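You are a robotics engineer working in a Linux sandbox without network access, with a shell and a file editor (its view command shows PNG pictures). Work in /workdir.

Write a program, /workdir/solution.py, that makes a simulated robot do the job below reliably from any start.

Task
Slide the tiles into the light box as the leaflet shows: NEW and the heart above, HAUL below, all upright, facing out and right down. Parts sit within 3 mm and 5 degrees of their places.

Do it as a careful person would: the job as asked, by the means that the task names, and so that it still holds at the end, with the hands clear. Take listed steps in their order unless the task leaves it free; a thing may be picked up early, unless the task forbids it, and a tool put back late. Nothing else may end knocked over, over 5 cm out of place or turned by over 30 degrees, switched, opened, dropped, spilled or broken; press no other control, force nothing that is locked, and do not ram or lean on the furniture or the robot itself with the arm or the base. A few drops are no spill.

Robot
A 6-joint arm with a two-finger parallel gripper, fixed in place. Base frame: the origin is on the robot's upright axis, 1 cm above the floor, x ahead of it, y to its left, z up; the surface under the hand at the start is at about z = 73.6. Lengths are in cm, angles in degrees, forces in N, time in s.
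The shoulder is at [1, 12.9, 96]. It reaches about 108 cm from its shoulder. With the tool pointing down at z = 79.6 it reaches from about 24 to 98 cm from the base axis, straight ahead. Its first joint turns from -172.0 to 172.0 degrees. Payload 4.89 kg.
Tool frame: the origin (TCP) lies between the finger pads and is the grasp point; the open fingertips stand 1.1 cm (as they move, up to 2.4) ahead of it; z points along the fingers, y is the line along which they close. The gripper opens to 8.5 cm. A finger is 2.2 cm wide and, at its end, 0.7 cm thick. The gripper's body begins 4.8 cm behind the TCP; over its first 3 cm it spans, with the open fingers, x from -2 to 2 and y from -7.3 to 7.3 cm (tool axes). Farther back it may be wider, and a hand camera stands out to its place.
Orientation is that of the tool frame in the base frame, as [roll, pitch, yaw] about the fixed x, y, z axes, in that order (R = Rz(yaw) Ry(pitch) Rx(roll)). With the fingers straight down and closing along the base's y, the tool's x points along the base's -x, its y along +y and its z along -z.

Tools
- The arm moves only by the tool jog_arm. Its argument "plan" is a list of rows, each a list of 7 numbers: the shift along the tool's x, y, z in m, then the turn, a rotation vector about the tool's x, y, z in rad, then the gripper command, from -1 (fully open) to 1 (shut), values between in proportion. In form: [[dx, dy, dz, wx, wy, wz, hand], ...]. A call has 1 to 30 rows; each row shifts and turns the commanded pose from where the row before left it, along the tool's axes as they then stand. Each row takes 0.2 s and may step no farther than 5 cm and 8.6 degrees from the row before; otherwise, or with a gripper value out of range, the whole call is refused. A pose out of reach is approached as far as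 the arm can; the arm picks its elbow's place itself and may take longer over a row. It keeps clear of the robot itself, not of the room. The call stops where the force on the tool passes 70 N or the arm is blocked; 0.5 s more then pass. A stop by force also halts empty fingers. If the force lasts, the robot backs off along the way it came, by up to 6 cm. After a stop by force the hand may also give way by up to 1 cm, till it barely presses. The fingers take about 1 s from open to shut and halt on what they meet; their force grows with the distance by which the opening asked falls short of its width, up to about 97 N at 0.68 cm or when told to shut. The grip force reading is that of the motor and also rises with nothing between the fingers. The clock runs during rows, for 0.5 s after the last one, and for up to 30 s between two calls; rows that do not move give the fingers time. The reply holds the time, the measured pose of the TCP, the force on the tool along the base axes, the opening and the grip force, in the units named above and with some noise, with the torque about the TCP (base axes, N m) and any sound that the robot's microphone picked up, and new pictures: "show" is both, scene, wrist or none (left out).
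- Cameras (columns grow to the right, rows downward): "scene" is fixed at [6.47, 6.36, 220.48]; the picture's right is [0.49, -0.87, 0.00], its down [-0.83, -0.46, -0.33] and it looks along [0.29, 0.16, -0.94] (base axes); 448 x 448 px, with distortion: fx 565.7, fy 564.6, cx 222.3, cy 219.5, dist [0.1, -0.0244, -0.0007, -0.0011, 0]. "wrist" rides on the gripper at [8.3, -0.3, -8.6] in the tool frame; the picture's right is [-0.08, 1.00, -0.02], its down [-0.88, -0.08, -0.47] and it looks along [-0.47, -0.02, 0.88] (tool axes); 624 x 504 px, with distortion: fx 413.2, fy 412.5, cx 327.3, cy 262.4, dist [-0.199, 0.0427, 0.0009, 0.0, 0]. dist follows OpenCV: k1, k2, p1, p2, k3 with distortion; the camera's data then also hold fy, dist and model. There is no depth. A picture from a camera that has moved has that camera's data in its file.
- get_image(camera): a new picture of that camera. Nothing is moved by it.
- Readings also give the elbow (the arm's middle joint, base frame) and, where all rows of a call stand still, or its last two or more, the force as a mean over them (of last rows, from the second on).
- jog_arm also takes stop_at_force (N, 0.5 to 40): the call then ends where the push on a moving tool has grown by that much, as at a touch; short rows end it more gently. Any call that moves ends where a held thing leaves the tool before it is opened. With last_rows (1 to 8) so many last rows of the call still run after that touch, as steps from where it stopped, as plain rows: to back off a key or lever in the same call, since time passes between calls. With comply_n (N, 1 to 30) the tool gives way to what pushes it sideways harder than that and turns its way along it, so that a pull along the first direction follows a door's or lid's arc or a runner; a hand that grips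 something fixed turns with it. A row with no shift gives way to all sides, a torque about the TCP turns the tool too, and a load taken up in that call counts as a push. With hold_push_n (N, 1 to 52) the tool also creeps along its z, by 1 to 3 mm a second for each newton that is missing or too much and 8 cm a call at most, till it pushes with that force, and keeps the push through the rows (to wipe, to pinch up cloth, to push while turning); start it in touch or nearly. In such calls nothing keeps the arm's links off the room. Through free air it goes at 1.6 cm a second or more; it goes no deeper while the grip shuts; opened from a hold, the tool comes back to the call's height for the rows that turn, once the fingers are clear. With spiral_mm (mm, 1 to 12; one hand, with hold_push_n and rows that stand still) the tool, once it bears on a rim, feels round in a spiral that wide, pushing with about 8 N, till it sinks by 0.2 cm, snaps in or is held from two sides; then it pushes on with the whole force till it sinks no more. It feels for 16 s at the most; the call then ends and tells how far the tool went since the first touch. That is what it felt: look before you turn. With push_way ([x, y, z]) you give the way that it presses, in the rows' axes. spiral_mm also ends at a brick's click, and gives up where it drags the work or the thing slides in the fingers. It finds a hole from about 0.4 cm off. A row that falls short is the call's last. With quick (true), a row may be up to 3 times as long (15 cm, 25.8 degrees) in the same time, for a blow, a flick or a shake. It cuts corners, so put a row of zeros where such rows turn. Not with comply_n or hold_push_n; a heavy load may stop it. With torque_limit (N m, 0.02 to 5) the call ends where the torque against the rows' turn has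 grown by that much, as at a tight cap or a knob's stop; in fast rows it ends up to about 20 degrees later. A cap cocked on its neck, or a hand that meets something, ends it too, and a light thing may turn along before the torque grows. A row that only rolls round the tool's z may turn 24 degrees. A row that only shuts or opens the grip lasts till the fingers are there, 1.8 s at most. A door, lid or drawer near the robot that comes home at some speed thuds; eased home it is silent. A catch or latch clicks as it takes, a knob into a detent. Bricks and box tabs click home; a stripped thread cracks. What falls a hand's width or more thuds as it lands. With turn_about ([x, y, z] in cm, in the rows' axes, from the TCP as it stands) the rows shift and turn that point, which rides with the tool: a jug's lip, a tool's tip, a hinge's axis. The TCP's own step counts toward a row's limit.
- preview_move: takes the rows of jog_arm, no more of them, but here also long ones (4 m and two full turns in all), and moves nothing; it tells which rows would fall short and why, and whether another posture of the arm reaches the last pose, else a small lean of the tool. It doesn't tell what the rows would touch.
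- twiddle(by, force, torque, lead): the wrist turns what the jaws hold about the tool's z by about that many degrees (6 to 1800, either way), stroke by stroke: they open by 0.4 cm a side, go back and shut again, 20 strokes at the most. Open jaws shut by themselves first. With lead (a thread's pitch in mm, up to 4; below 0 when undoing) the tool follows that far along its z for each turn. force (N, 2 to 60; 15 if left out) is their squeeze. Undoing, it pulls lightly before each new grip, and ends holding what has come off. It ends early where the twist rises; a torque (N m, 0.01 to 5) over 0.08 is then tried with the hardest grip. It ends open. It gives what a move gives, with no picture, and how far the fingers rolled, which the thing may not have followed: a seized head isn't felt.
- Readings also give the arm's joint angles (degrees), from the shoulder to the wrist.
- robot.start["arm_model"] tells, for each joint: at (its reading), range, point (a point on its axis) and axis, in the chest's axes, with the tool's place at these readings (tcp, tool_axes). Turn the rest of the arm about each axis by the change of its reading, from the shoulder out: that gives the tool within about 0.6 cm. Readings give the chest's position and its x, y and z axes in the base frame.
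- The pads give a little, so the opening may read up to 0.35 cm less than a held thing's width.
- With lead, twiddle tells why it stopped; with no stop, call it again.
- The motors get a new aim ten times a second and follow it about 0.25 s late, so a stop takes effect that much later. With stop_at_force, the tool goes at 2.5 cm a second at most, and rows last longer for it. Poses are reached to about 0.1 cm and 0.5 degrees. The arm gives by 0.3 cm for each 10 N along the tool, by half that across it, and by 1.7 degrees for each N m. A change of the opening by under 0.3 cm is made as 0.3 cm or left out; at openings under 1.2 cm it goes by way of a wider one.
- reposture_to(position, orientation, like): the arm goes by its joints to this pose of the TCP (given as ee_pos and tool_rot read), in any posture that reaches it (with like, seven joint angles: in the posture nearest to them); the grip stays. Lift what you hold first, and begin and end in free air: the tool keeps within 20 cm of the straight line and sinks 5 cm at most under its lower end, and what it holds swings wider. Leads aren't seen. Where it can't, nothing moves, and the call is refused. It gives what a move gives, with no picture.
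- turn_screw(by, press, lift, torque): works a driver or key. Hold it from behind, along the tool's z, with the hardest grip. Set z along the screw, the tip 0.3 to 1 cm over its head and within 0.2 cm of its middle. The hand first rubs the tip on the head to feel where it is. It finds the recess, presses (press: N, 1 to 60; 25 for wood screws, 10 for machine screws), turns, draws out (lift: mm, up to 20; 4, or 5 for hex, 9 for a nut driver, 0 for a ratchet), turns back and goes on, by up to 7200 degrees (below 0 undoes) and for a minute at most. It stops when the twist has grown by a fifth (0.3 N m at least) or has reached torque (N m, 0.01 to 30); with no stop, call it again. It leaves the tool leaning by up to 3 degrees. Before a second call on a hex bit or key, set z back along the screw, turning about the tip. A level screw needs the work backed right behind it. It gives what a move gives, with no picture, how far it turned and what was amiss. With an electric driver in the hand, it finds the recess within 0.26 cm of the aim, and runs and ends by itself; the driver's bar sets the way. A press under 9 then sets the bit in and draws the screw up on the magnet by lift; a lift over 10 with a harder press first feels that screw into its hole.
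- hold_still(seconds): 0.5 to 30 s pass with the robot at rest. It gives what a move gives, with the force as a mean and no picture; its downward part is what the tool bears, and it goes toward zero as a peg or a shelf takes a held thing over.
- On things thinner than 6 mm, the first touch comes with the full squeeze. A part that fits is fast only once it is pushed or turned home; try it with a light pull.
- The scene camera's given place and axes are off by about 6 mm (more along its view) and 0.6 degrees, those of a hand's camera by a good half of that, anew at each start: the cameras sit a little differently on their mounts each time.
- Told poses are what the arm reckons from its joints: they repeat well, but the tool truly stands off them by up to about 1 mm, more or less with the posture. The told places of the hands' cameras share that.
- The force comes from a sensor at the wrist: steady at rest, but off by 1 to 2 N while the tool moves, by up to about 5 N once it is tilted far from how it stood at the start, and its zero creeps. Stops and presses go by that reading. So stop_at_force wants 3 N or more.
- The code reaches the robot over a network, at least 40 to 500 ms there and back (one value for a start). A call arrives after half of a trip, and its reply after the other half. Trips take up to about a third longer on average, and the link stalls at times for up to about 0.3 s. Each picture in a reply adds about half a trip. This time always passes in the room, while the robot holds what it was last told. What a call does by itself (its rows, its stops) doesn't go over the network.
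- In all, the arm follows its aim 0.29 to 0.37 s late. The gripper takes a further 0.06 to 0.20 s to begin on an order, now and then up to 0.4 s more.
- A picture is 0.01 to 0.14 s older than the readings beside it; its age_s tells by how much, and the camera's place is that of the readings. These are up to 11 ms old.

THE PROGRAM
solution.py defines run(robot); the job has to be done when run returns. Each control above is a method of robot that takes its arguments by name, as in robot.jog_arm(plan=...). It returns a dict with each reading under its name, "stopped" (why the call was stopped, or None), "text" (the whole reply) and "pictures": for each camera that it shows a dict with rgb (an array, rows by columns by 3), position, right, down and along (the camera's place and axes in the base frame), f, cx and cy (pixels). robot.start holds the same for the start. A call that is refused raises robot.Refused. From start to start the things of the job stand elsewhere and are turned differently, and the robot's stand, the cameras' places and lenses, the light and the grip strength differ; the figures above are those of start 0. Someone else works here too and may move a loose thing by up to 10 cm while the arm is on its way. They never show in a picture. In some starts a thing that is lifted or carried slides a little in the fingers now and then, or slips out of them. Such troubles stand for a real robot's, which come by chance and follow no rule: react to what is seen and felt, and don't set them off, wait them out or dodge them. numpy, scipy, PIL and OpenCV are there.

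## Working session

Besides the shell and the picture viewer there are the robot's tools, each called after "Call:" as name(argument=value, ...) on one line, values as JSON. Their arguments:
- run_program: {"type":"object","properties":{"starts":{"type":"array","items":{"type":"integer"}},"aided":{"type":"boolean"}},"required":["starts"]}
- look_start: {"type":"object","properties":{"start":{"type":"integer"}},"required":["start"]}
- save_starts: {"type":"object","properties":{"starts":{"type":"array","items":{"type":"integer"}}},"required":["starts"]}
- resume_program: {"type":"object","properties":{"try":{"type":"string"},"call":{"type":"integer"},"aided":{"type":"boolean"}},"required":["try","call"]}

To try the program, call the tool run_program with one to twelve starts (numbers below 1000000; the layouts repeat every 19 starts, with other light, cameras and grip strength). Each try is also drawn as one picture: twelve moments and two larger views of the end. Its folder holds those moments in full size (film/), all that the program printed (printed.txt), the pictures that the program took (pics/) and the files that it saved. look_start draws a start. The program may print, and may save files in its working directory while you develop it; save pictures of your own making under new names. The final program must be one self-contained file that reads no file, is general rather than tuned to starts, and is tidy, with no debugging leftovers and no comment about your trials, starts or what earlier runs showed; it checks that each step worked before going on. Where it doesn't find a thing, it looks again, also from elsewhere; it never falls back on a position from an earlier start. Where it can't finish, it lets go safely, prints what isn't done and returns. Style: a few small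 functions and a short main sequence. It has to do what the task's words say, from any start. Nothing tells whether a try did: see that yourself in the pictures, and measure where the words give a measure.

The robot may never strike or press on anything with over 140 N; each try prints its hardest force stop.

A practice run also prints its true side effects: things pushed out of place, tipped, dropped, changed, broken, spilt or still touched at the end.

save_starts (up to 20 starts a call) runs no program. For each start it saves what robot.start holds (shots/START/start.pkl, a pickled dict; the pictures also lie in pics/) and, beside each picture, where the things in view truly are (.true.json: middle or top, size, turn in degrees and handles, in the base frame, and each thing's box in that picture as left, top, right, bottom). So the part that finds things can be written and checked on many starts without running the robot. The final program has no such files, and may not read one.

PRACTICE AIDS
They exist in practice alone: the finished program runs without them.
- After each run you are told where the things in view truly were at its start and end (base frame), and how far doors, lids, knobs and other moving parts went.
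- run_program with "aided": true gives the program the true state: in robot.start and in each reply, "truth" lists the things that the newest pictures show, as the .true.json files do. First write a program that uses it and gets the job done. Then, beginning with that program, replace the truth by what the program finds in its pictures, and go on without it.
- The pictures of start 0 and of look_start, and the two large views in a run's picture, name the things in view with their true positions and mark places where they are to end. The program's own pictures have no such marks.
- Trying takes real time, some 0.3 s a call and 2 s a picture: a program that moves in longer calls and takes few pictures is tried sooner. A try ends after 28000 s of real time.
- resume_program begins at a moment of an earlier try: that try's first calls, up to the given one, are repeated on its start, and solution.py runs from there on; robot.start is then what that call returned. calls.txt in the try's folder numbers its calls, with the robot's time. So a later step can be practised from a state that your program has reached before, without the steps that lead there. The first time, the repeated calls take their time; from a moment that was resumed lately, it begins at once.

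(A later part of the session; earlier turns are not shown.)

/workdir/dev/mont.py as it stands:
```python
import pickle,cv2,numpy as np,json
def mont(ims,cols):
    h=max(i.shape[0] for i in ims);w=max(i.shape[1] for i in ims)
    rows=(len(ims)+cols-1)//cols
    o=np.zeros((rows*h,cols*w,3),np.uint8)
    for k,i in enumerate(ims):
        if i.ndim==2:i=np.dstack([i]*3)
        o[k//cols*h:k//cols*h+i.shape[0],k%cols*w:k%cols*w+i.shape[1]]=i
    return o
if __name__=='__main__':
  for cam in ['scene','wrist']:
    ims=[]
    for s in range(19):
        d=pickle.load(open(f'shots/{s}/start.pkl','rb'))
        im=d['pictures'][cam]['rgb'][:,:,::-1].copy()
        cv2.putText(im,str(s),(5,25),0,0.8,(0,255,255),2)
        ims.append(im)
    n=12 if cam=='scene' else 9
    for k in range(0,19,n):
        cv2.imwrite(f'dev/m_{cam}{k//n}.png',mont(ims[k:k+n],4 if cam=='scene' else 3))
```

```bash
cd /workdir; cat > dev/aided.py <<'E'
import cv2, pickle
import numpy as np
from scipy.spatial.transform import Rotation

UP = np.array([0, 0, 1.])
def rot(axis, a): return Rotation.from_euler(axis, a, degrees=True).as_matrix()
def wrap(a): return (a + 180) % 360 - 180
def bearing(v): return np.degrees(np.arctan2(v[1], v[0]))
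def heading(a): return rot('z', a)[:, 0]
def tool(yaw, tilt=0): return rot('z', yaw) @ rot('y', -tilt) @ np.diag([-1., 1, -1])

class Arm:
    def __init__(s, robot):
        s.robot, s.grip, s.log = robot, -1., []
        m, chest = robot.start['arm_model'], np.array(robot.start['chest position'])
        k = [i for i, r in enumerate(m['range']) if r[1] > r[0]]
        s.k = k
        s.at, s.range, s.axes = (np.array(m[key])[k] for key in ('at', 'range', 'axis'))
        s.points, s.tcp, s.frame = np.array(m['point'])[k] + chest, m['tcp'] + chest, np.array(m['tool_axes']).T
        s.T = {}
        s.read(robot.start, 'start')
        s.aim = s.p, s.R
        s.eye = s.R.T @ (robot.start['pictures']['wrist']['position'] - s.p)
    def read(s, r, tag):
        s.last, s.p, s.R = r, np.array(r['ee_pos']), rot('xyz', r['tool_rot'])
        s.q = np.array(r['joint angles'])[s.k]
        r['tag'] = tag; s.log.append(r)
        for t in r.get('truth', []) if r['pictures'] else []:
            o = s.T.get(t['name'])
            if 'yaw' not in t: continue
            if t['name'] == getattr(s, 'held', None):
                print('      held', np.round(s.R.T @ (t['centre'] - s.p), 2), t['tilt'], t['yaw'], t['centre'])
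            elif o and (np.abs(np.subtract(o['centre'], t['centre'])).max() > .15 or abs(o['yaw']-t['yaw'])>1): print('      MOVED', t['name'], o['centre'], o['yaw'], '->', t['centre'], t['yaw'], t['tilt'])
            s.T[t['name']] = t
    def fk(s, q):
        R, t, P, A = np.eye(3), np.zeros(3), [], []
        for p, a, d in zip(s.points, s.axes, np.radians(q - s.at)):
            P.append(R @ p + t); A.append(R @ a)
            Q = cv2.Rodrigues(a * d)[0]
            t, R = t + R @ (p - Q @ p), R @ Q
        return R @ s.tcp + t, R @ s.frame, np.array(P), np.array(A)
    def ik(s, p, R):
        q = np.array([bearing(p) - 10, 10, 85, 95, 90, wrap(bearing(p) - 10 - bearing(R[:, 1]) + 90)])
        for _ in range(30):
            x, Q, P, A = s.fk(q)
            e = np.r_[(p - x) / 30, Rotation.from_matrix(R @ Q.T).as_rotvec()]
            if np.abs(e).max() < 1e-3:
                q[5] = wrap(q[5])
                return q if np.all((q > s.range[:, 0] + 10) & (q < s.range[:, 1] - 10)) else None
            J = np.c_[np.cross(A, x - P) / 30, A].T
            d = np.degrees(np.linalg.solve(J.T @ J + 1e-4 * np.eye(6), J.T @ e))
            q = q + d * min(1, 20 / np.abs(d).max()); q[2] = max(q[2], 5)
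    def go(s, p, R, tag='', show=None, step=4, **kw):
        p0, R0 = s.aim
        q = s.ik(p, R)
        if q is None: print('NO IK', tag, p); return False
        spin = wrap(bearing(R[:, 1]) - bearing(R0[:, 1]))
        spin += 360 * round((q[0] - q[5] - s.q[0] + s.q[5] - spin) / 360)
        lean = Rotation.from_matrix(R0.T @ rot('z', -spin) @ R).as_rotvec()
        n = int(max(np.linalg.norm(p - p0) / step, np.hypot(spin, np.degrees(np.linalg.norm(lean))) / 7.5)) + 1
        Rs = [rot('z', spin * i / n) @ R0 @ Rotation.from_rotvec(lean * i / n).as_matrix() for i in range(n + 1)]
        rows = [np.r_[a.T @ (p - p0) / n / 100, Rotation.from_matrix(a.T @ b).as_rotvec(), s.grip].tolist() for a, b in zip(Rs, Rs[1:])]
        rows += [[0] * 6 + [s.grip]] * 2
        for i in range(0, len(rows), 30):
            r = s.robot.jog_arm(plan=rows[i:i + 30], **({'show': show} if show and i + 30 >= len(rows) else {}), **kw)
            if r['stopped']: break
        Q = rot('xyz', r['tool_rot'])
        print(r['t'], tag, np.round(p, 1), np.round(r['ee_pos'] - p, 2), np.round(np.degrees(Rotation.from_matrix(R.T @ Q).as_rotvec()), 1), r['wrist_force'], r['gripper_width'], (r['stopped'] or '')[:150], r.get('sound', ''))
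        s.read(r, tag)
        s.aim = (s.p, s.R) if r['stopped'] else (p, R)
        return not r['stopped']
    def jaws(s, w, tag='', show=None):
        s.grip = float(1 - 2 * w / 8.5)
        s.read(s.robot.jog_arm(plan=[[0] * 6 + [s.grip]] * 2, **({'show': show} if show else {})), tag)
        print(s.last['t'], 'jaws', tag, s.last['gripper_width'], s.last['wrist_force'], s.last.get('sound', ''))
    def inward(s, p, R):
        for k in range(40):
            x = p - .5 * k * heading(bearing(p))
            if s.ik(x, R) is not None: return x
        return p
    def travel(s, p, R, z, tag='', show=None):
        p0, R0 = s.aim
        if p0[2] < z - 1: s.go(s.inward(np.r_[p0[:2], z], R0), R0, 'up')
        if p[2] < z - 1: s.go(s.inward(np.r_[p[:2], z], R), R, 'over')
        return s.go(p, R, tag, show)
    def view(s, X, az, polar, d, yaw=None, tilt=None):
        cam = X - d * np.sin(np.radians(polar)) * heading(az) + d * np.cos(np.radians(polar)) * UP
        R = tool(az if yaw is None else yaw, polar - 15 if tilt is None else tilt)
        return cam - R @ s.eye, R

def run(robot):
    a = Arm(robot)
    try: job(a)
    finally: pickle.dump(a.log, open('log.pkl', 'wb'))

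def job(a):
    T = a.T
    for az in (85, 65, 45, 25, 5):
        a.go(*a.view(75 * heading(az) + 78 * UP, az, 48, 50), 'arc', 'wrist')
    bd = T['pink backdrop board']; z0 = bd['foot_top_z'][0] + .9; yd = bd['yaw']
    D = lambda *x: np.r_[bd['centre'][:2], z0] + rot('z', yd) @ x
    def P(*x):
        b = T['light box']; return np.array(b['centre']) - 7.3 * UP + rot('z', b['yaw']) @ x
    yb = T['light box']['yaw']
    for az, polar, d in ((90, 50, 30), (135, 35, 28), (180, 10, 27), (90, 0, 27), (45, 35, 28), (0, 10, 27)):
        a.go(*a.view(P(0, 0, 9), yb + az, polar, d), 'box', 'wrist')
    for u in (-40, -20, 0, 20, 38):
        a.go(*a.view(D(u, -3, 4), yd + 90, 32, 38), 'front', 'wrist')
    for u in (25, 5, -15, -35):
        a.go(D(u, 7, 31), tool(yd - 30, 0), 'top', 'wrist')
    for u, v, az in ((-39, -8, -60), (-31, -4.5, -60), (33, 3.5, -65), (42, 3.5, -40)):
        a.travel(*a.view(D(u, v, 3.6), yd + az, 27 if az < -50 else 38, 24 if az < -50 else 26, tilt=0 if az < -50 else 10), z0 + 26, 'back', 'wrist')
    for i, name in enumerate('n e w * h a u l'.split()):
        name = 'heart tile' if name == '*' else f'letter {name} tile'
        print('=====', name)
        a.grip = .45
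        for k in range(3):
            t = T[name]; top = np.array(t['centre']) + 3.6 * UP
            ty = t['yaw']; yaw = ty if heading(ty) @ heading(yd) > 0 else ty + 180
            opts = [(yaw, 0, 0)] + [(yaw + 180, -k, 1) for k in (20, 25, 30, 35, 40, 45)]
            for y, tilt, off in opts:
                R = tool(y, tilt); tip = top - 1.5 * UP + off * heading(y); p = tip - 2.4 * R[:, 2]
                if a.ik(p + 3 * UP, R) is not None: break
            a.travel(a.inward(p + 7 * UP, R), R, z0 + 28 if k == 0 else z0 + 15, 'hover ' + name, 'wrist')
            if T[name]['centre'] == t['centre']: break
        a.go(p + 2.3 * UP, R, 'near', 'wrist', step=2)
        a.go(p, R, 'down', None, step=.5, stop_at_force=6)
        a.held = name
        a.jaws(0, 'grasp', 'wrist')
        if a.last['gripper_width'] < .1:
            a.jaws(2.3); a.held = None; continue
        a.go(p + 3 * UP, R, 'lift', step=1)
        a.go(a.inward(p + 9 * UP, R), R, 'lift', 'wrist', step=2)
        flip = wrap(y - ty)
        if tilt:
            spot = D(15, -26, -.9) + 5.7 * UP
            a.travel(spot - 2.4 * R[:, 2] + UP, R, z0 + 19, 'stage', 'wrist')
            a.go(spot - 2.4 * R[:, 2] - .6 * UP, R, 'setdown', step=.15, stop_at_force=4)
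            a.jaws(1.2, 'loosen', 'wrist')
            R = tool(y)
            a.go(spot - off * heading(y) + 2.4 * UP, R, 'pivot', 'wrist', step=.3)
            a.jaws(0, 'regrasp', 'wrist')
        x, (sy, sz) = (i % 4 - 1.5) * 5.7, ((.92, 14.6), (-4.08, 7.4))[i // 4]
        for k in range(2):
            R = tool(T['light box']['yaw'] + flip)
            a.travel(P(x, sy, 27), R, z0 + 27, 'above', 'both' if k == 0 else None)
        a.go(P(x, sy, sz + 9), R, 'mouth', 'wrist', step=2)
        ok = False
        for dx, dy in ((0, 0), (0, -.12), (0, .12), (.2, 0), (-.2, 0)):
            if a.last['gripper_width'] < .1: break
            if dx or dy: a.go(P(x + dx, sy + dy, sz + 8.6), R, 'retry')
            ok = a.go(P(x + dx, sy + dy, sz + 7.1), R, 'enter', step=.2, stop_at_force=10)
            if ok: break
        if ok: a.go(P(x + dx, sy + dy + .04, sz + 8.1 - (5.0 if i < 4 else 2.4)), R, 'slide', 'wrist', step=.4, stop_at_force=10)
        a.held = None
        a.jaws(1.2, 'release')
        a.go(P(x, sy, 27), R, 'leave', 'wrist', step=2)
    a.grip = -1
    a.go(*a.view(P(0, 0, 9), T['light box']['yaw'] + 90, 50, 33), 'final', 'both')
E
cp dev/aided.py solution.py
```

```text
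(no output)
```

Call:
run_program(starts=[17], aided=true)

```text
start 17: the program crashed; ended at 6 s after 5 calls; force stops 0; side effects: none; picture: runs/007_start17/film.png
truly, at the start (base frame, cm): light box middle [58.2, 42.3, 81.6], turned -126.0 degrees; letter n tile middle [28.7, 78.7, 78.1], turned 138.0 degrees; letter e tile middle [23.0, 72.4, 78.1], turned 138.0 degrees; letter w tile middle [88.8, 35.6, 78.1], turned 138.0 degrees; heart tile middle [87.0, 21.3, 78.1], turned -44.0 degrees; letter h tile middle [100.7, 25.0, 78.1], turned -42.0 degrees; letter a tile middle [82.1, 28.2, 78.1], turned 138.0 degrees; letter u tile middle [29.0, 67.0, 78.1], turned -42.0 degrees; letter l tile middle [40.6, 68.0, 78.1], turned -42.0 degrees
truly, at the end (base frame, cm): light box middle [58.2, 42.3, 81.6], turned -126.0 degrees; letter n tile middle [28.7, 78.7, 78.1], turned 138.0 degrees; letter e tile middle [23.0, 72.4, 78.1], turned 138.0 degrees; letter w tile middle [88.8, 35.6, 78.1], turned 138.0 degrees; heart tile middle [87.0, 21.3, 78.1], turned -44.0 degrees; letter h tile middle [100.7, 25.0, 78.1], turned -42.0 degrees; letter a tile middle [82.1, 28.2, 78.1], turned 138.0 degrees; letter u tile middle [29.0, 67.0, 78.1], turned -42.0 degrees; letter l tile middle [40.6, 68.0, 78.1], turned -42.0 degrees
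1.8 arc [  4.4  48.9 109.2] [ 21.39 -11.59   0.22] [21.7 20.1 53.1] [-0.1, -0.2, 0.8] 8.52  
2.9 arc [ 20.8  44.5 109.2] [ 4.95 -7.16  0.22] [14.2 21.3 34.6] [0.0, -0.2, 0.6] 8.52  
3.9 arc [ 34.8  34.7 109.2] [-9.01  2.65  0.22] [ 6.6 21.9 15.9] [0.0, 0.1, 0.6] 8.52  
5.0 arc [ 44.6  20.7 109.2] [-18.77  16.64   0.22] [-0.9 22.  -2.7] [0.2, -0.2, 0.6] 8.52  
6.1 arc [ 48.9   4.2 109.2] [-23.16  33.13   0.22] [ -8.4  21.7 -21.4] [-0.3, -0.3, 0.7] 8.52  
Traceback (most recent call last):
  File "solution.py", line 93, in run
    try: job(a)
         ~~~^^^
  File "solution.py", line 100, in job
    bd = T['pink backdrop board']; z0 = bd['foot_top_z'][0] + .9; yd = bd['yaw']
         ~^^^^^^^^^^^^^^^^^^^^^^^
KeyError: 'pink backdrop board'
```

```bash
cd /workdir; python3 -c "
import pickle
L=pickle.load(open('runs/007_start17/log.pkl','rb'))
print(L[1]['text']); print(list(L[1])); print(L[2]['text'][:400])"
```

```text
t: 1.8
ee_pos: [25.75, 37.34, 109.38]
tool_rot: [-179.8, 11.1, -152.0]
wrist_force: [-0.1, -0.2, 0.8]
ft_torque: [0.02, 0.01, -0.02]
gripper_width: 8.52
finger_force: 0.0
joint angles: [45.7, -17.1, 0.0, 114.9, 108.2, 93.6, 17.4]
elbow: [-3.19, -8.48, 136.61]
out of reach, approached as far as the arm can: row 5 (row 5: the arm would meet the robot's body; short by 2.0 cm and 5.0 degrees)
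joints allow a turn about the tool's z of: [150.0, -190.0]
chest position: [0.02, 0.02, 96.01]
chest axes: [[1.0, 0.0001, 0.0], [-0.0001, 1.0, 0.0], [0.0, 0.0, 1.0]]
['stopped', 'text', 't', 'ee_pos', 'tool_rot', 'wrist_force', 'ft_torque', 'gripper_width', 'finger_force', 'joint angles', 'elbow', 'out of reach, approached as far as the arm can', "joints allow a turn about the tool's z of", 'chest position', 'chest axes', 'truth', 'pictures', 'tag']
t: 2.9
ee_pos: [25.78, 37.33, 109.38]
tool_rot: [-179.8, 11.0, -152.1]
wrist_force: [0.0, -0.2, 0.6]
ft_torque: [0.02, 0.02, -0.01]
gripper_width: 8.52
finger_force: 0.0
joint angles: [45.7, -17.1, 0.0, 114.9, 108.2, 93.5, 17.4]
elbow: [-3.29, -8.5, 136.61]
out of reach, approached as far as the arm can: row 1 (row 1: the arm would meet the robot's body; short by 3.4 cm and 4.0 degrees)
joints all
```

```bash
cd /workdir; python3 - <<'E'
s=open('dev/aided.py').read()
s=s.replace("        s.T = {}\n","        s.T = {}; s.range[1,0] = -23\n")
s=s.replace("            if r['stopped']: break\n","            r['stopped'] = r['stopped'] or r.get('out of reach, approached as far as the arm can')\n            if r['stopped']: break\n")
s=s.replace("a.go(*a.view(75 * heading(az) + 78 * UP, az, 48, 50), 'arc', 'wrist')","a.go(53 * heading(az) + 109 * UP, tool(az, 18), 'arc', 'wrist')")
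s=s.replace("(85, 65, 45, 25, 5)","(82, 64, 46, 28, 10)")
s=s.replace("bd = T['pink backdrop board']; z0 = bd['foot_top_z'][0] + .9; yd = bd['yaw']","bd = dict(T['title sign leaflet']); z0 = bd['foot_top_z'][0]; yd = bd['yaw']; bd['centre'] = bd['centre'] + rot('z', yd) @ [30, -7.3, 0]")
s=s.replace("D(15, -26, -.9)","D(22, -23, -.9)")
open('dev/aided.py','w').write(s)
E
cp dev/aided.py solution.py
```

```text
(no output)
```

Call:
run_program(starts=[17], aided=true)

```text
start 17: the program crashed; ended at 8 s after 3 calls; force stops 0; side effects: none; picture: runs/008_start17/film.png
truly, at the start (base frame, cm): light box middle [58.2, 42.3, 81.6], turned -126.0 degrees; letter n tile middle [28.7, 78.7, 78.1], turned 138.0 degrees; letter e tile middle [23.0, 72.4, 78.1], turned 138.0 degrees; letter w tile middle [88.8, 35.6, 78.1], turned 138.0 degrees; heart tile middle [87.0, 21.3, 78.1], turned -44.0 degrees; letter h tile middle [100.7, 25.0, 78.1], turned -42.0 degrees; letter a tile middle [82.1, 28.2, 78.1], turned 138.0 degrees; letter u tile middle [29.0, 67.0, 78.1], turned -42.0 degrees; letter l tile middle [40.6, 68.0, 78.1], turned -42.0 degrees
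truly, at the end (base frame, cm): light box middle [58.2, 42.3, 81.6], turned -126.0 degrees; letter n tile middle [28.7, 78.7, 78.1], turned 138.0 degrees; letter e tile middle [23.0, 72.4, 78.1], turned 138.0 degrees; letter w tile middle [88.8, 35.6, 78.1], turned 138.0 degrees; heart tile middle [87.0, 21.3, 78.1], turned -44.0 degrees; letter h tile middle [100.7, 25.0, 78.1], turned -42.0 degrees; letter a tile middle [82.1, 28.2, 78.1], turned 138.0 degrees; letter u tile middle [29.0, 67.0, 78.1], turned -42.0 degrees; letter l tile middle [40.6, 68.0, 78.1], turned -42.0 degrees; white carton right bottom flap middle [53.1, 49.7, 147.6], turned to -0.0 degrees (shut 90.0, open 0.0); white carton back bottom flap middle [52.3, 49.9, 148.3], turned to 0.0 degrees (shut 90.0, open 0.0)
truly, parts that move: white carton front bottom flap turns from 90 (shut) to 0 (open) degrees: 0 at the start, 0 to 0 on the way, 0 at the end; white carton left bottom flap turns from 90 (shut) to 0 (open) degrees: 0 at the start, 0 to 0 on the way, 0 at the end; white carton right bottom flap turns from 90 (shut) to 0 (open) degrees: -0 at the start, -0 to -0 on the way, -0 at the end; white carton back bottom flap turns from 90 (shut) to 0 (open) degrees: 0 at the start, 0 to 0 on the way, 0 at the end
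3.5 arc [  7.4  52.5 109. ] [-0.03 -0.    0.07] [0.2 0.  0.2] [-0.8, -0.9, 0.7] 8.52  
5.8 arc [ 23.2  47.6 109. ] [-0.02 -0.01 -0.01] [ 0.2 -0.1  0. ] [-0.8, -0.3, 0.5] 8.52  
8.2 arc [ 36.8  38.1 109. ] [-0.01  0.01  0.02] [ 0.  -0.2  0.1] [-0.4, 0.5, 1.0] 8.52  
NO IK arc [ 46.79622242  24.88199283 109.        ]
NO IK arc [ 52.19481091   9.20335342 109.        ]
Traceback (most recent call last):
  File "solution.py", line 94, in run
    try: job(a)
         ~~~^^^
  File "solution.py", line 101, in job
    bd = dict(T['title sign leaflet']); z0 = bd['foot_top_z'][0]; yd = bd['yaw']; bd['centre'] = bd['centre'] + rot('z', yd) @ [30, -7.3, 0]
              ~^^^^^^^^^^^^^^^^^^^^^^
KeyError: 'title sign leaflet'
```

```bash
cd /workdir; python3 - <<'E'
s=open('dev/aided.py').read()
s=s.replace("a.go(53 * heading(az) + 109 * UP, tool(az, 18)","a.go(51 * heading(az) + [6, 0, 109], tool(az, 18)")
s=s.replace("(82, 64, 46, 28, 10)","(85, 67, 49, 31, 13)")
s=s.replace("bd = dict(T['title sign leaflet']); z0 = bd['foot_top_z'][0]; yd = bd['yaw']; bd['centre'] = bd['centre'] + rot('z', yd) @ [30, -7.3, 0]",
"""ts = [t for n, t in T.items() if n.endswith('tile')]; ys = [(t['yaw'] + 90) % 180 - 90 for t in ts]; yd = max(ys, key=ys.count); z0 = ts[0]['foot_top_z'][0]
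    uv = np.array([t['centre'] for t in ts]) @ rot('z', yd); left = uv[:, 0] < uv[:, 0].mean()
    bd = {'centre': rot('z', yd) @ [uv[:, 0].min() + 43, max(uv[left, 1].max() + 4.4, uv[~left, 1].max() - 3.5), 0]}; print('board', bd, yd); a.log[0]['board'] = (bd['centre'] + z0 * UP, yd)""")
open('dev/aided.py','w').write(s)
E
cp dev/aided.py solution.py
```

```text
(no output)
```

Call:
run_program(starts=[17], aided=true)

```text
start 17: the program ran to its end; ended at 346 s after 146 calls; force stops 0; side effects: none; picture: runs/009_start17/film.png
truly, at the start (base frame, cm): light box middle [58.2, 42.3, 81.6], turned -126.0 degrees; letter n tile middle [28.7, 78.7, 78.1], turned 138.0 degrees; letter e tile middle [23.0, 72.4, 78.1], turned 138.0 degrees; letter w tile middle [88.8, 35.6, 78.1], turned 138.0 degrees; heart tile middle [87.0, 21.3, 78.1], turned -44.0 degrees; letter h tile middle [100.7, 25.0, 78.1], turned -42.0 degrees; letter a tile middle [82.1, 28.2, 78.1], turned 138.0 degrees; letter u tile middle [29.0, 67.0, 78.1], turned -42.0 degrees; letter l tile middle [40.6, 68.0, 78.1], turned -42.0 degrees
truly, at the end (base frame, cm): light box middle [58.2, 42.5, 81.6], turned -125.0 degrees; letter n tile middle [63.9, 48.8, 87.5], turned -126.0 degrees; letter e tile middle [60.6, 44.2, 87.4], turned -125.0 degrees; letter w tile middle [57.3, 39.5, 87.3], turned -125.0 degrees; heart tile middle [54.0, 34.9, 87.2], turned -125.0 degrees; letter h tile middle [100.7, 25.0, 78.1], turned -42.0 degrees; letter a tile middle [56.6, 47.1, 80.2], turned -125.0 degrees; letter u tile middle [53.3, 42.5, 80.1], turned -126.0 degrees; letter l tile middle [50.0, 37.8, 80.0], turned -126.0 degrees; pink backdrop board middle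 [63.8, 53.4, 74.7], turned -42.0 degrees; title sign leaflet middle [46.2, 78.8, 87.7], turned -42.0 degrees; letter o tile middle [34.7, 73.4, 78.1], turned -42.0 degrees
truly, parts that move: white carton front bottom flap turns from 90 (shut) to 0 (open) degrees: 0 at the start, 0 to 0 on the way, 0 at the end; white carton left bottom flap turns from 90 (shut) to 0 (open) degrees: 0 at the start, 0 to 0 on the way, 0 at the end; white carton right bottom flap turns from 90 (shut) to 0 (open) degrees: -0 at the start, -0 to -0 on the way, -0 at the end; white carton back bottom flap turns from 90 (shut) to 0 (open) degrees: 0 at the start, 0 to 0 on the way, 0 at the end
  0.   -0.03] [ 0.   0.1 -0.1] [-0.3, 0.0, 0.1] 0.28  
296.6 mouth [53.2 42.5 90.7] [-0.02  0.01 -0.08] [ 0.   0.1 -0.1] [0.0, 0.1, 0.3] 0.28  
      held [ 0.06 -0.05  4.52] 0 -125.0 [53.2, 42.6, 86.1]
299.9 enter [53.2 42.5 88.8] [-0.   -0.03 -0.06] [ 0.   0.1 -0.1] [0.0, 0.7, 0.4] 0.28  
301.9 slide [53.3 42.5 87.4] [-0.04 -0.02 -0.11] [ 0.   0.1 -0.1] [0.0, 0.1, 0.1] 0.28  
      held [0.07 0.04 4.59] 0 -125.0 [53.3, 42.5, 82.7]
303.4 jaws release 1.2 [-0.1, 0.3, 0.5] 
305.9 leave [ 53.2  42.5 101.3] [-0.05 -0.02 -0.06] [ 0.   0.1 -0.1] [-0.2, -0.4, -0.3] 1.2  
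      MOVED letter u tile [53.3, 42.5, 82.7] -125.0 -> [53.3, 42.5, 80.1] -126.0 1
===== letter l tile
307.4 up [ 53.2  42.5 102.5] [-0.12 -0.01 -0.04] [ 0.   0.1 -0.1] [-0.1, 0.1, -0.1] 2.28  
311.1 over [ 40.6  68.  102.5] [-0.12 -0.01 -0.05] [ 0.1 -0.2  0.1] [0.1, 0.0, -0.1] 2.28  
313.1 hover letter l tile [40.6 68.  89.6] [-0.09  0.02 -0.04] [ 0.1 -0.1  0.1] [0.2, 0.0, 0.1] 2.28  
315.0 near [40.6 68.  84.9] [-0.08  0.02 -0.08] [ 0.1 -0.1  0.1] [0.2, 0.0, 0.1] 2.28  
317.3 down [40.6 68.  82.6] [-0.08  0.05 -0.09] [ 0.1 -0.1  0.1] [-0.3, 0.4, 0.4] 2.28  
      held [-0.09  0.02  4.42] 0 -42.0 [40.6, 68.0, 78.1]
319.1 jaws grasp 0.28 [0.1, 0.4, 0.2] 
321.2 lift [40.6 68.  85.6] [-0.1  -0.01 -0.06] [ 0.1 -0.1  0.1] [0.3, 0.1, -0.9] 0.28  
323.2 lift [40.6 68.  91.6] [-0.07  0.   -0.08] [ 0.1 -0.1  0.1] [-0.1, 0.0, -0.4] 0.28  
      held [-0.04  0.05  4.42] 0 -42.0 [40.6, 68.0, 87.1]
325.1 up [ 40.6  68.  101.5] [-0.11  0.   -0.06] [ 0.1 -0.1  0.1] [0.0, 0.0, -0.6] 0.28  
328.7 above [ 50.   37.8 101.3] [-0.07  0.   -0.11] [-0.1  0.3  0.1] [0.1, 0.4, -0.2] 0.28  
      held [-0.04  0.03  4.49] 0 -125.0 [49.9, 37.8, 96.7]
330.2 above [ 50.   37.8 101.3] [-0.08  0.01 -0.12] [-0.1  0.3  0. ] [0.1, 0.4, -0.2] 0.28  
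332.6 mouth [50.  37.8 90.7] [-0.06 -0.01 -0.17] [-0.   0.1 -0. ] [0.3, 0.8, 0.2] 0.28  
      held [-0.03  0.03  4.43] 0 -125.0 [49.9, 37.8, 86.1]
336.0 enter [50.  37.8 88.8] [-0.09  0.   -0.18] [-0.   0.1 -0. ] [0.7, 0.0, 0.1] 0.28  
337.9 slide [50.  37.8 87.4] [-0.09  0.03 -0.17] [-0.   0.1 -0. ] [0.2, 0.5, 0.1] 0.28  
      held [-0.04  0.02  4.43] 0 -125.0 [49.9, 37.8, 82.8]
339.4 jaws release 1.2 [0.3, 0.5, 0.1] 
342.1 leave [ 50.   37.8 101.3] [-0.11 -0.03 -0.13] [-0.   0.1 -0. ] [-0.1, 0.1, -0.4] 1.2  
      MOVED letter l tile [49.9, 37.8, 82.8] -125.0 -> [50.0, 37.8, 80.0] -126.0 1
345.9 final [ 46.7  50.4 102.6] [-0.17  0.08 -0.1 ] [-0.  -0.2  0.1] [0.4, 1.0, 0.6] 8.52
```

```bash
cd /workdir; grep -E "NO IK|stopped|row " runs/009_start17/printed.txt; sed -n '/letter h tile$/,/letter a tile$/p' runs/009_start17/printed.txt
cat > dev/sh2.py <<'E'
import sys,cv2,pickle,re
sys.path.insert(0,'/workdir/dev')
from mont import mont
out,run,cols,sc,pat=sys.argv[1:6]
ims=[]
for i,r in enumerate(pickle.load(open(run+'/log.pkl','rb'))):
    if 'wrist' in r['pictures'] and (re.match(pat,r['tag']) or str(i) in pat.split(',')):
        im=r['pictures']['wrist']['rgb'][::-1,::-1,::-1].copy()
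        im=cv2.resize(im,None,fx=float(sc),fy=float(sc),interpolation=cv2.INTER_AREA)
        cv2.putText(im,f"{i} {r['tag']}",(5,20),0,0.5,(0,255,255),1);ims.append(im)
cv2.imwrite(out,mont(ims,int(cols)))
E
python3 dev/sh2.py dev/a.png runs/009_start17 5 0.6 'arc|box|front|top|back|final'
```

```text
NO IK top [ 87.09470554  41.95997671 105.5       ]
NO IK top [ 72.23180903  55.34258884 105.5       ]
NO IK top [ 57.36891252  68.72520097 105.5       ]
NO IK top [ 42.50601601  82.10781309 105.5       ]
NO IK back [91.40664637 36.59773124 91.41415658]
NO IK back [96.39949884 34.42974369 92.06653257]
97.2 enter [64.  48.7 96. ] [0.03 0.08 1.24] [ 0.  -0.3  0.1] [0.3, 0.0, 1.0] 0.28 stopped in row 8: the force on the tool changed by as much as was asked; the commanded pose now lies on the row's line, as far along as the tool got 
225.9 over [ 96.2  25.7 102.5] [-17.63   3.98  -0.15] [-44.   -8.3  99.9] [0.9, 0.0, 0.1] 2.28 row 22 (row 22: joint 3 at its end (1 is at the shoulder); short by 1.2 cm and 7.0 degrees) 
226.9 hover letter h tile [99.1 26.5 89.3] [-20.29   3.14  12.8 ] [-43.2  -8.5  98.4] [1.1, 0.1, -1.0] 2.28 row 1 (row 1: joint 3 at its end (1 is at the shoulder); short by 1.3 cm and 5.0 degrees) 
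228.1 near [99.1 26.5 84.6] [-19.87   3.01  16.82] [-41.6  -8.3  95. ] [1.1, 0.0, -0.7] 2.28 row 1 (row 1: joint 3 at its end (1 is at the shoulder); short by 1.0 cm and 4.0 degrees) 
229.8 down [99.1 26.5 82.3] [-19.31   2.79  18.29] [-40.3  -8.6  91.5] [1.0, 0.1, -0.7] 2.28 row 3 (row 3: joint 3 at its end (1 is at the shoulder); short by 0.6 cm and 2.0 degrees) 
===== letter h tile
220.7 up [ 54.   35.  102.5] [-0.06  0.15 -0.06] [-0.  -0.3 -0.2] [0.3, -0.1, -0.2] 2.28  
225.9 over [ 96.2  25.7 102.5] [-17.63   3.98  -0.15] [-44.   -8.3  99.9] [0.9, 0.0, 0.1] 2.28 row 22 (row 22: joint 3 at its end (1 is at the shoulder); short by 1.2 cm and 7.0 degrees) 
226.9 hover letter h tile [99.1 26.5 89.3] [-20.29   3.14  12.8 ] [-43.2  -8.5  98.4] [1.1, 0.1, -1.0] 2.28 row 1 (row 1: joint 3 at its end (1 is at the shoulder); short by 1.3 cm and 5.0 degrees) 
228.1 near [99.1 26.5 84.6] [-19.87   3.01  16.82] [-41.6  -8.3  95. ] [1.1, 0.0, -0.7] 2.28 row 1 (row 1: joint 3 at its end (1 is at the shoulder); short by 1.0 cm and 4.0 degrees) 
229.8 down [99.1 26.5 82.3] [-19.31   2.79  18.29] [-40.3  -8.6  91.5] [1.0, 0.1, -0.7] 2.28 row 3 (row 3: joint 3 at its end (1 is at the shoulder); short by 0.6 cm and 2.0 degrees) 
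      held [-20.08 -16.12  17.3 ] 0 -42.0 [100.7, 25.0, 78.1]
231.6 jaws grasp 0.0 [1.3, -0.1, -0.6] 
233.3 jaws  2.28 [1.2, 0.2, -0.5] 
===== letter a tile
```

View /workdir/dev/a.png

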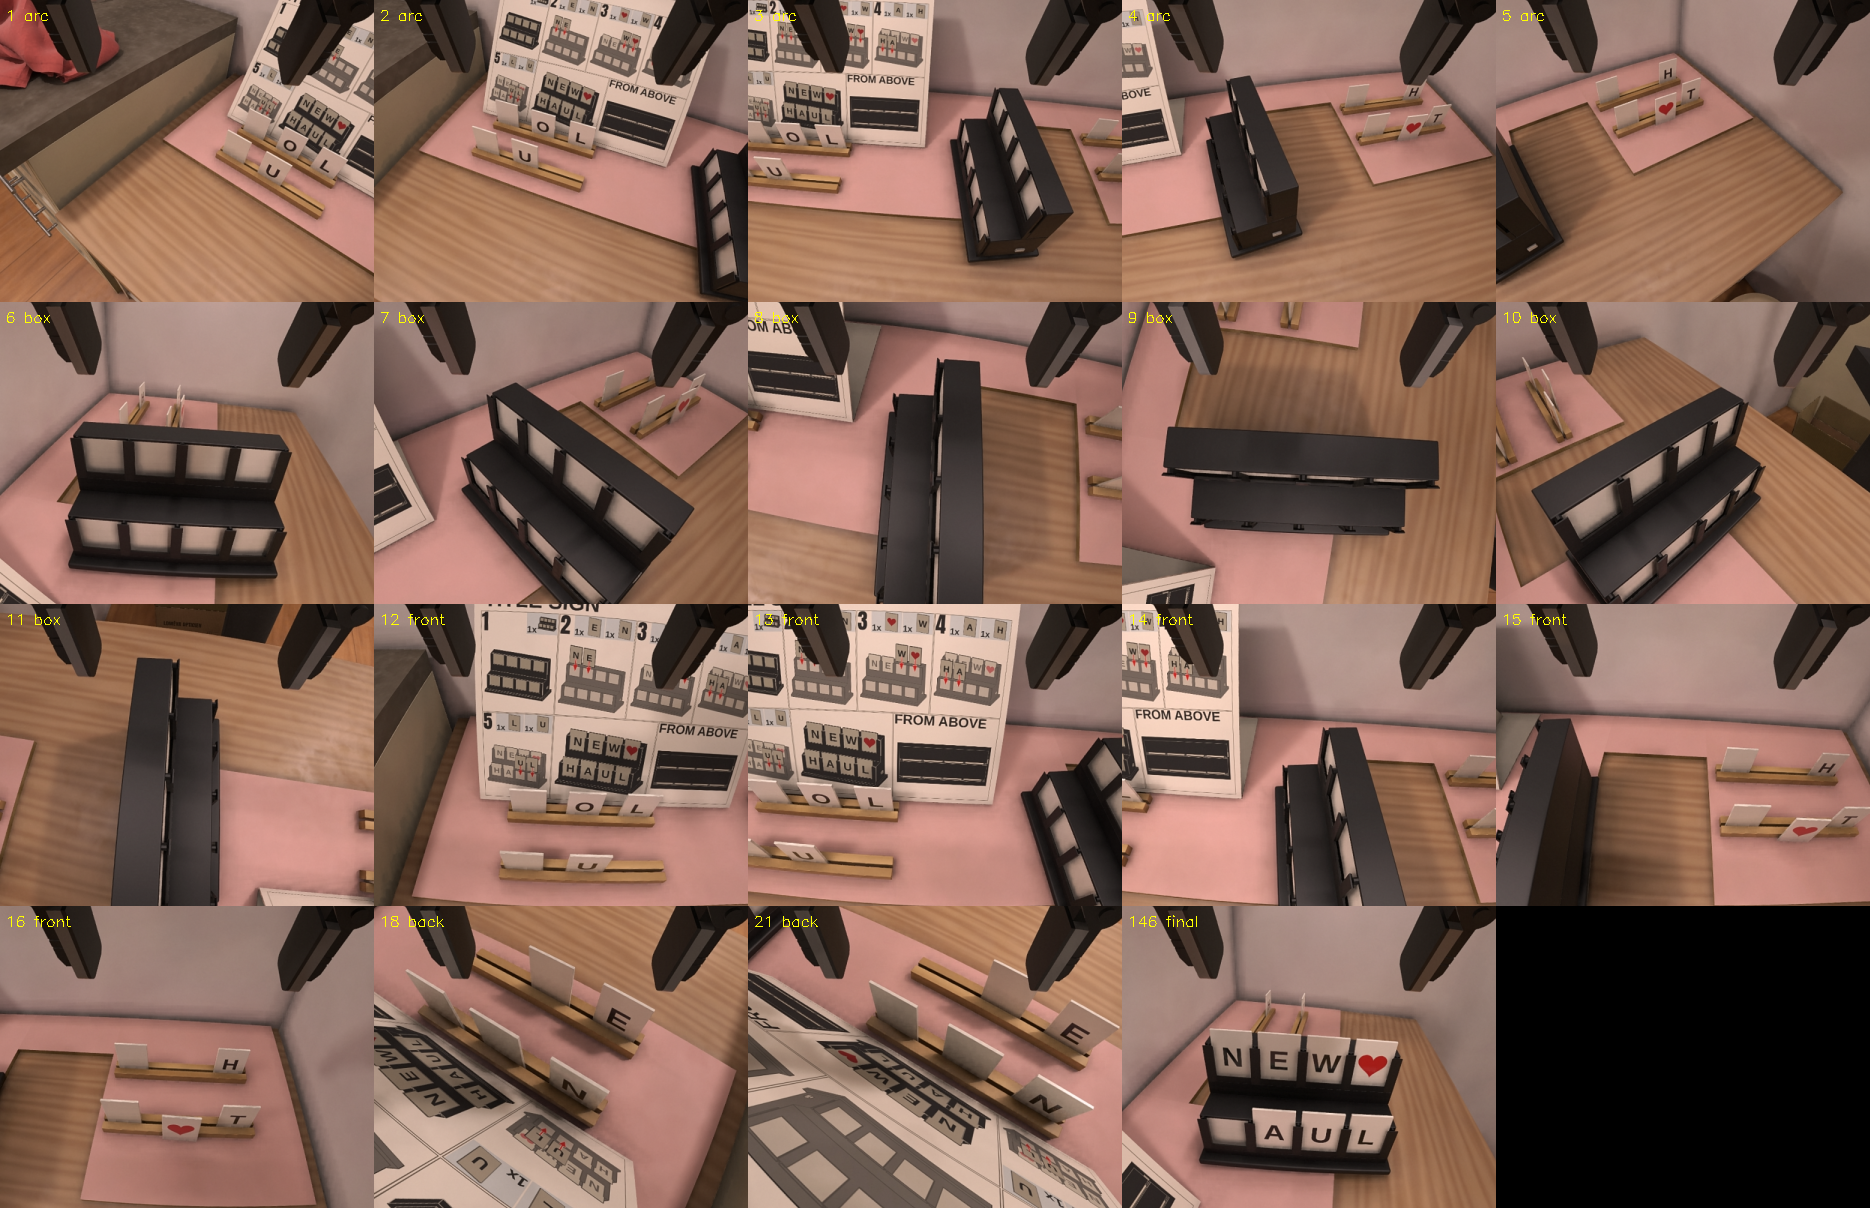

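```bash
cd /workdir; python3 - <<'E'
s=open('dev/aided.py').read()
s=s.replace("        if p[2] < z - 1: s.go(s.inward","""        if max(np.hypot(*p[:2]), np.hypot(*p0[:2])) > 85 and min(-R[2,2], -R0[2,2]) < .99:
            mid = 74 * heading(bearing(p if np.hypot(*p[:2]) > 85 else p0) + 5) + z * UP
            s.go(mid, R0, 'mid'); s.go(mid, R, 'turn')
        if p[2] < z - 1: s.go(s.inward""")
s=s.replace("for u in (-40, -20, 0, 20, 38):","for u in (-35, 36):")
s=s.replace("""    for u in (25, 5, -15, -35):
        a.go(D(u, 7, 31), tool(yd - 30, 0), 'top', 'wrist')
""","""    for u in (26, 14):
        R = Rotation.from_rotvec(np.radians(12) * heading(yd)).as_matrix() @ tool(yd - 30, 20)
        a.travel(a.inward(D(u, 13, 25) - R @ a.eye, R), R, z0 + 24, 'back', 'wrist')
    a.go(D(10, -8, 30), R)
""")
s=s.replace("((-39, -8, -60), (-31, -4.5, -60), (33, 3.5, -65), (42, 3.5, -40))","((-33, -4.5, -60),)")
s=s.replace("((90, 50, 30), (135, 35, 28), (180, 10, 27), (90, 0, 27), (45, 35, 28), (0, 10, 27))","((90, 35, 30), (160, 35, 28), (90, 0, 27), (20, 35, 28))")
s=s.replace("'both' if k == 0 else None","'wrist' if k == 0 else None").replace("yaw'] + 90, 50, 33)","yaw'] + 90, 35, 30)")
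open('dev/aided.py','w').write(s)
E
cp dev/aided.py solution.py
```

```text
(no output)
```

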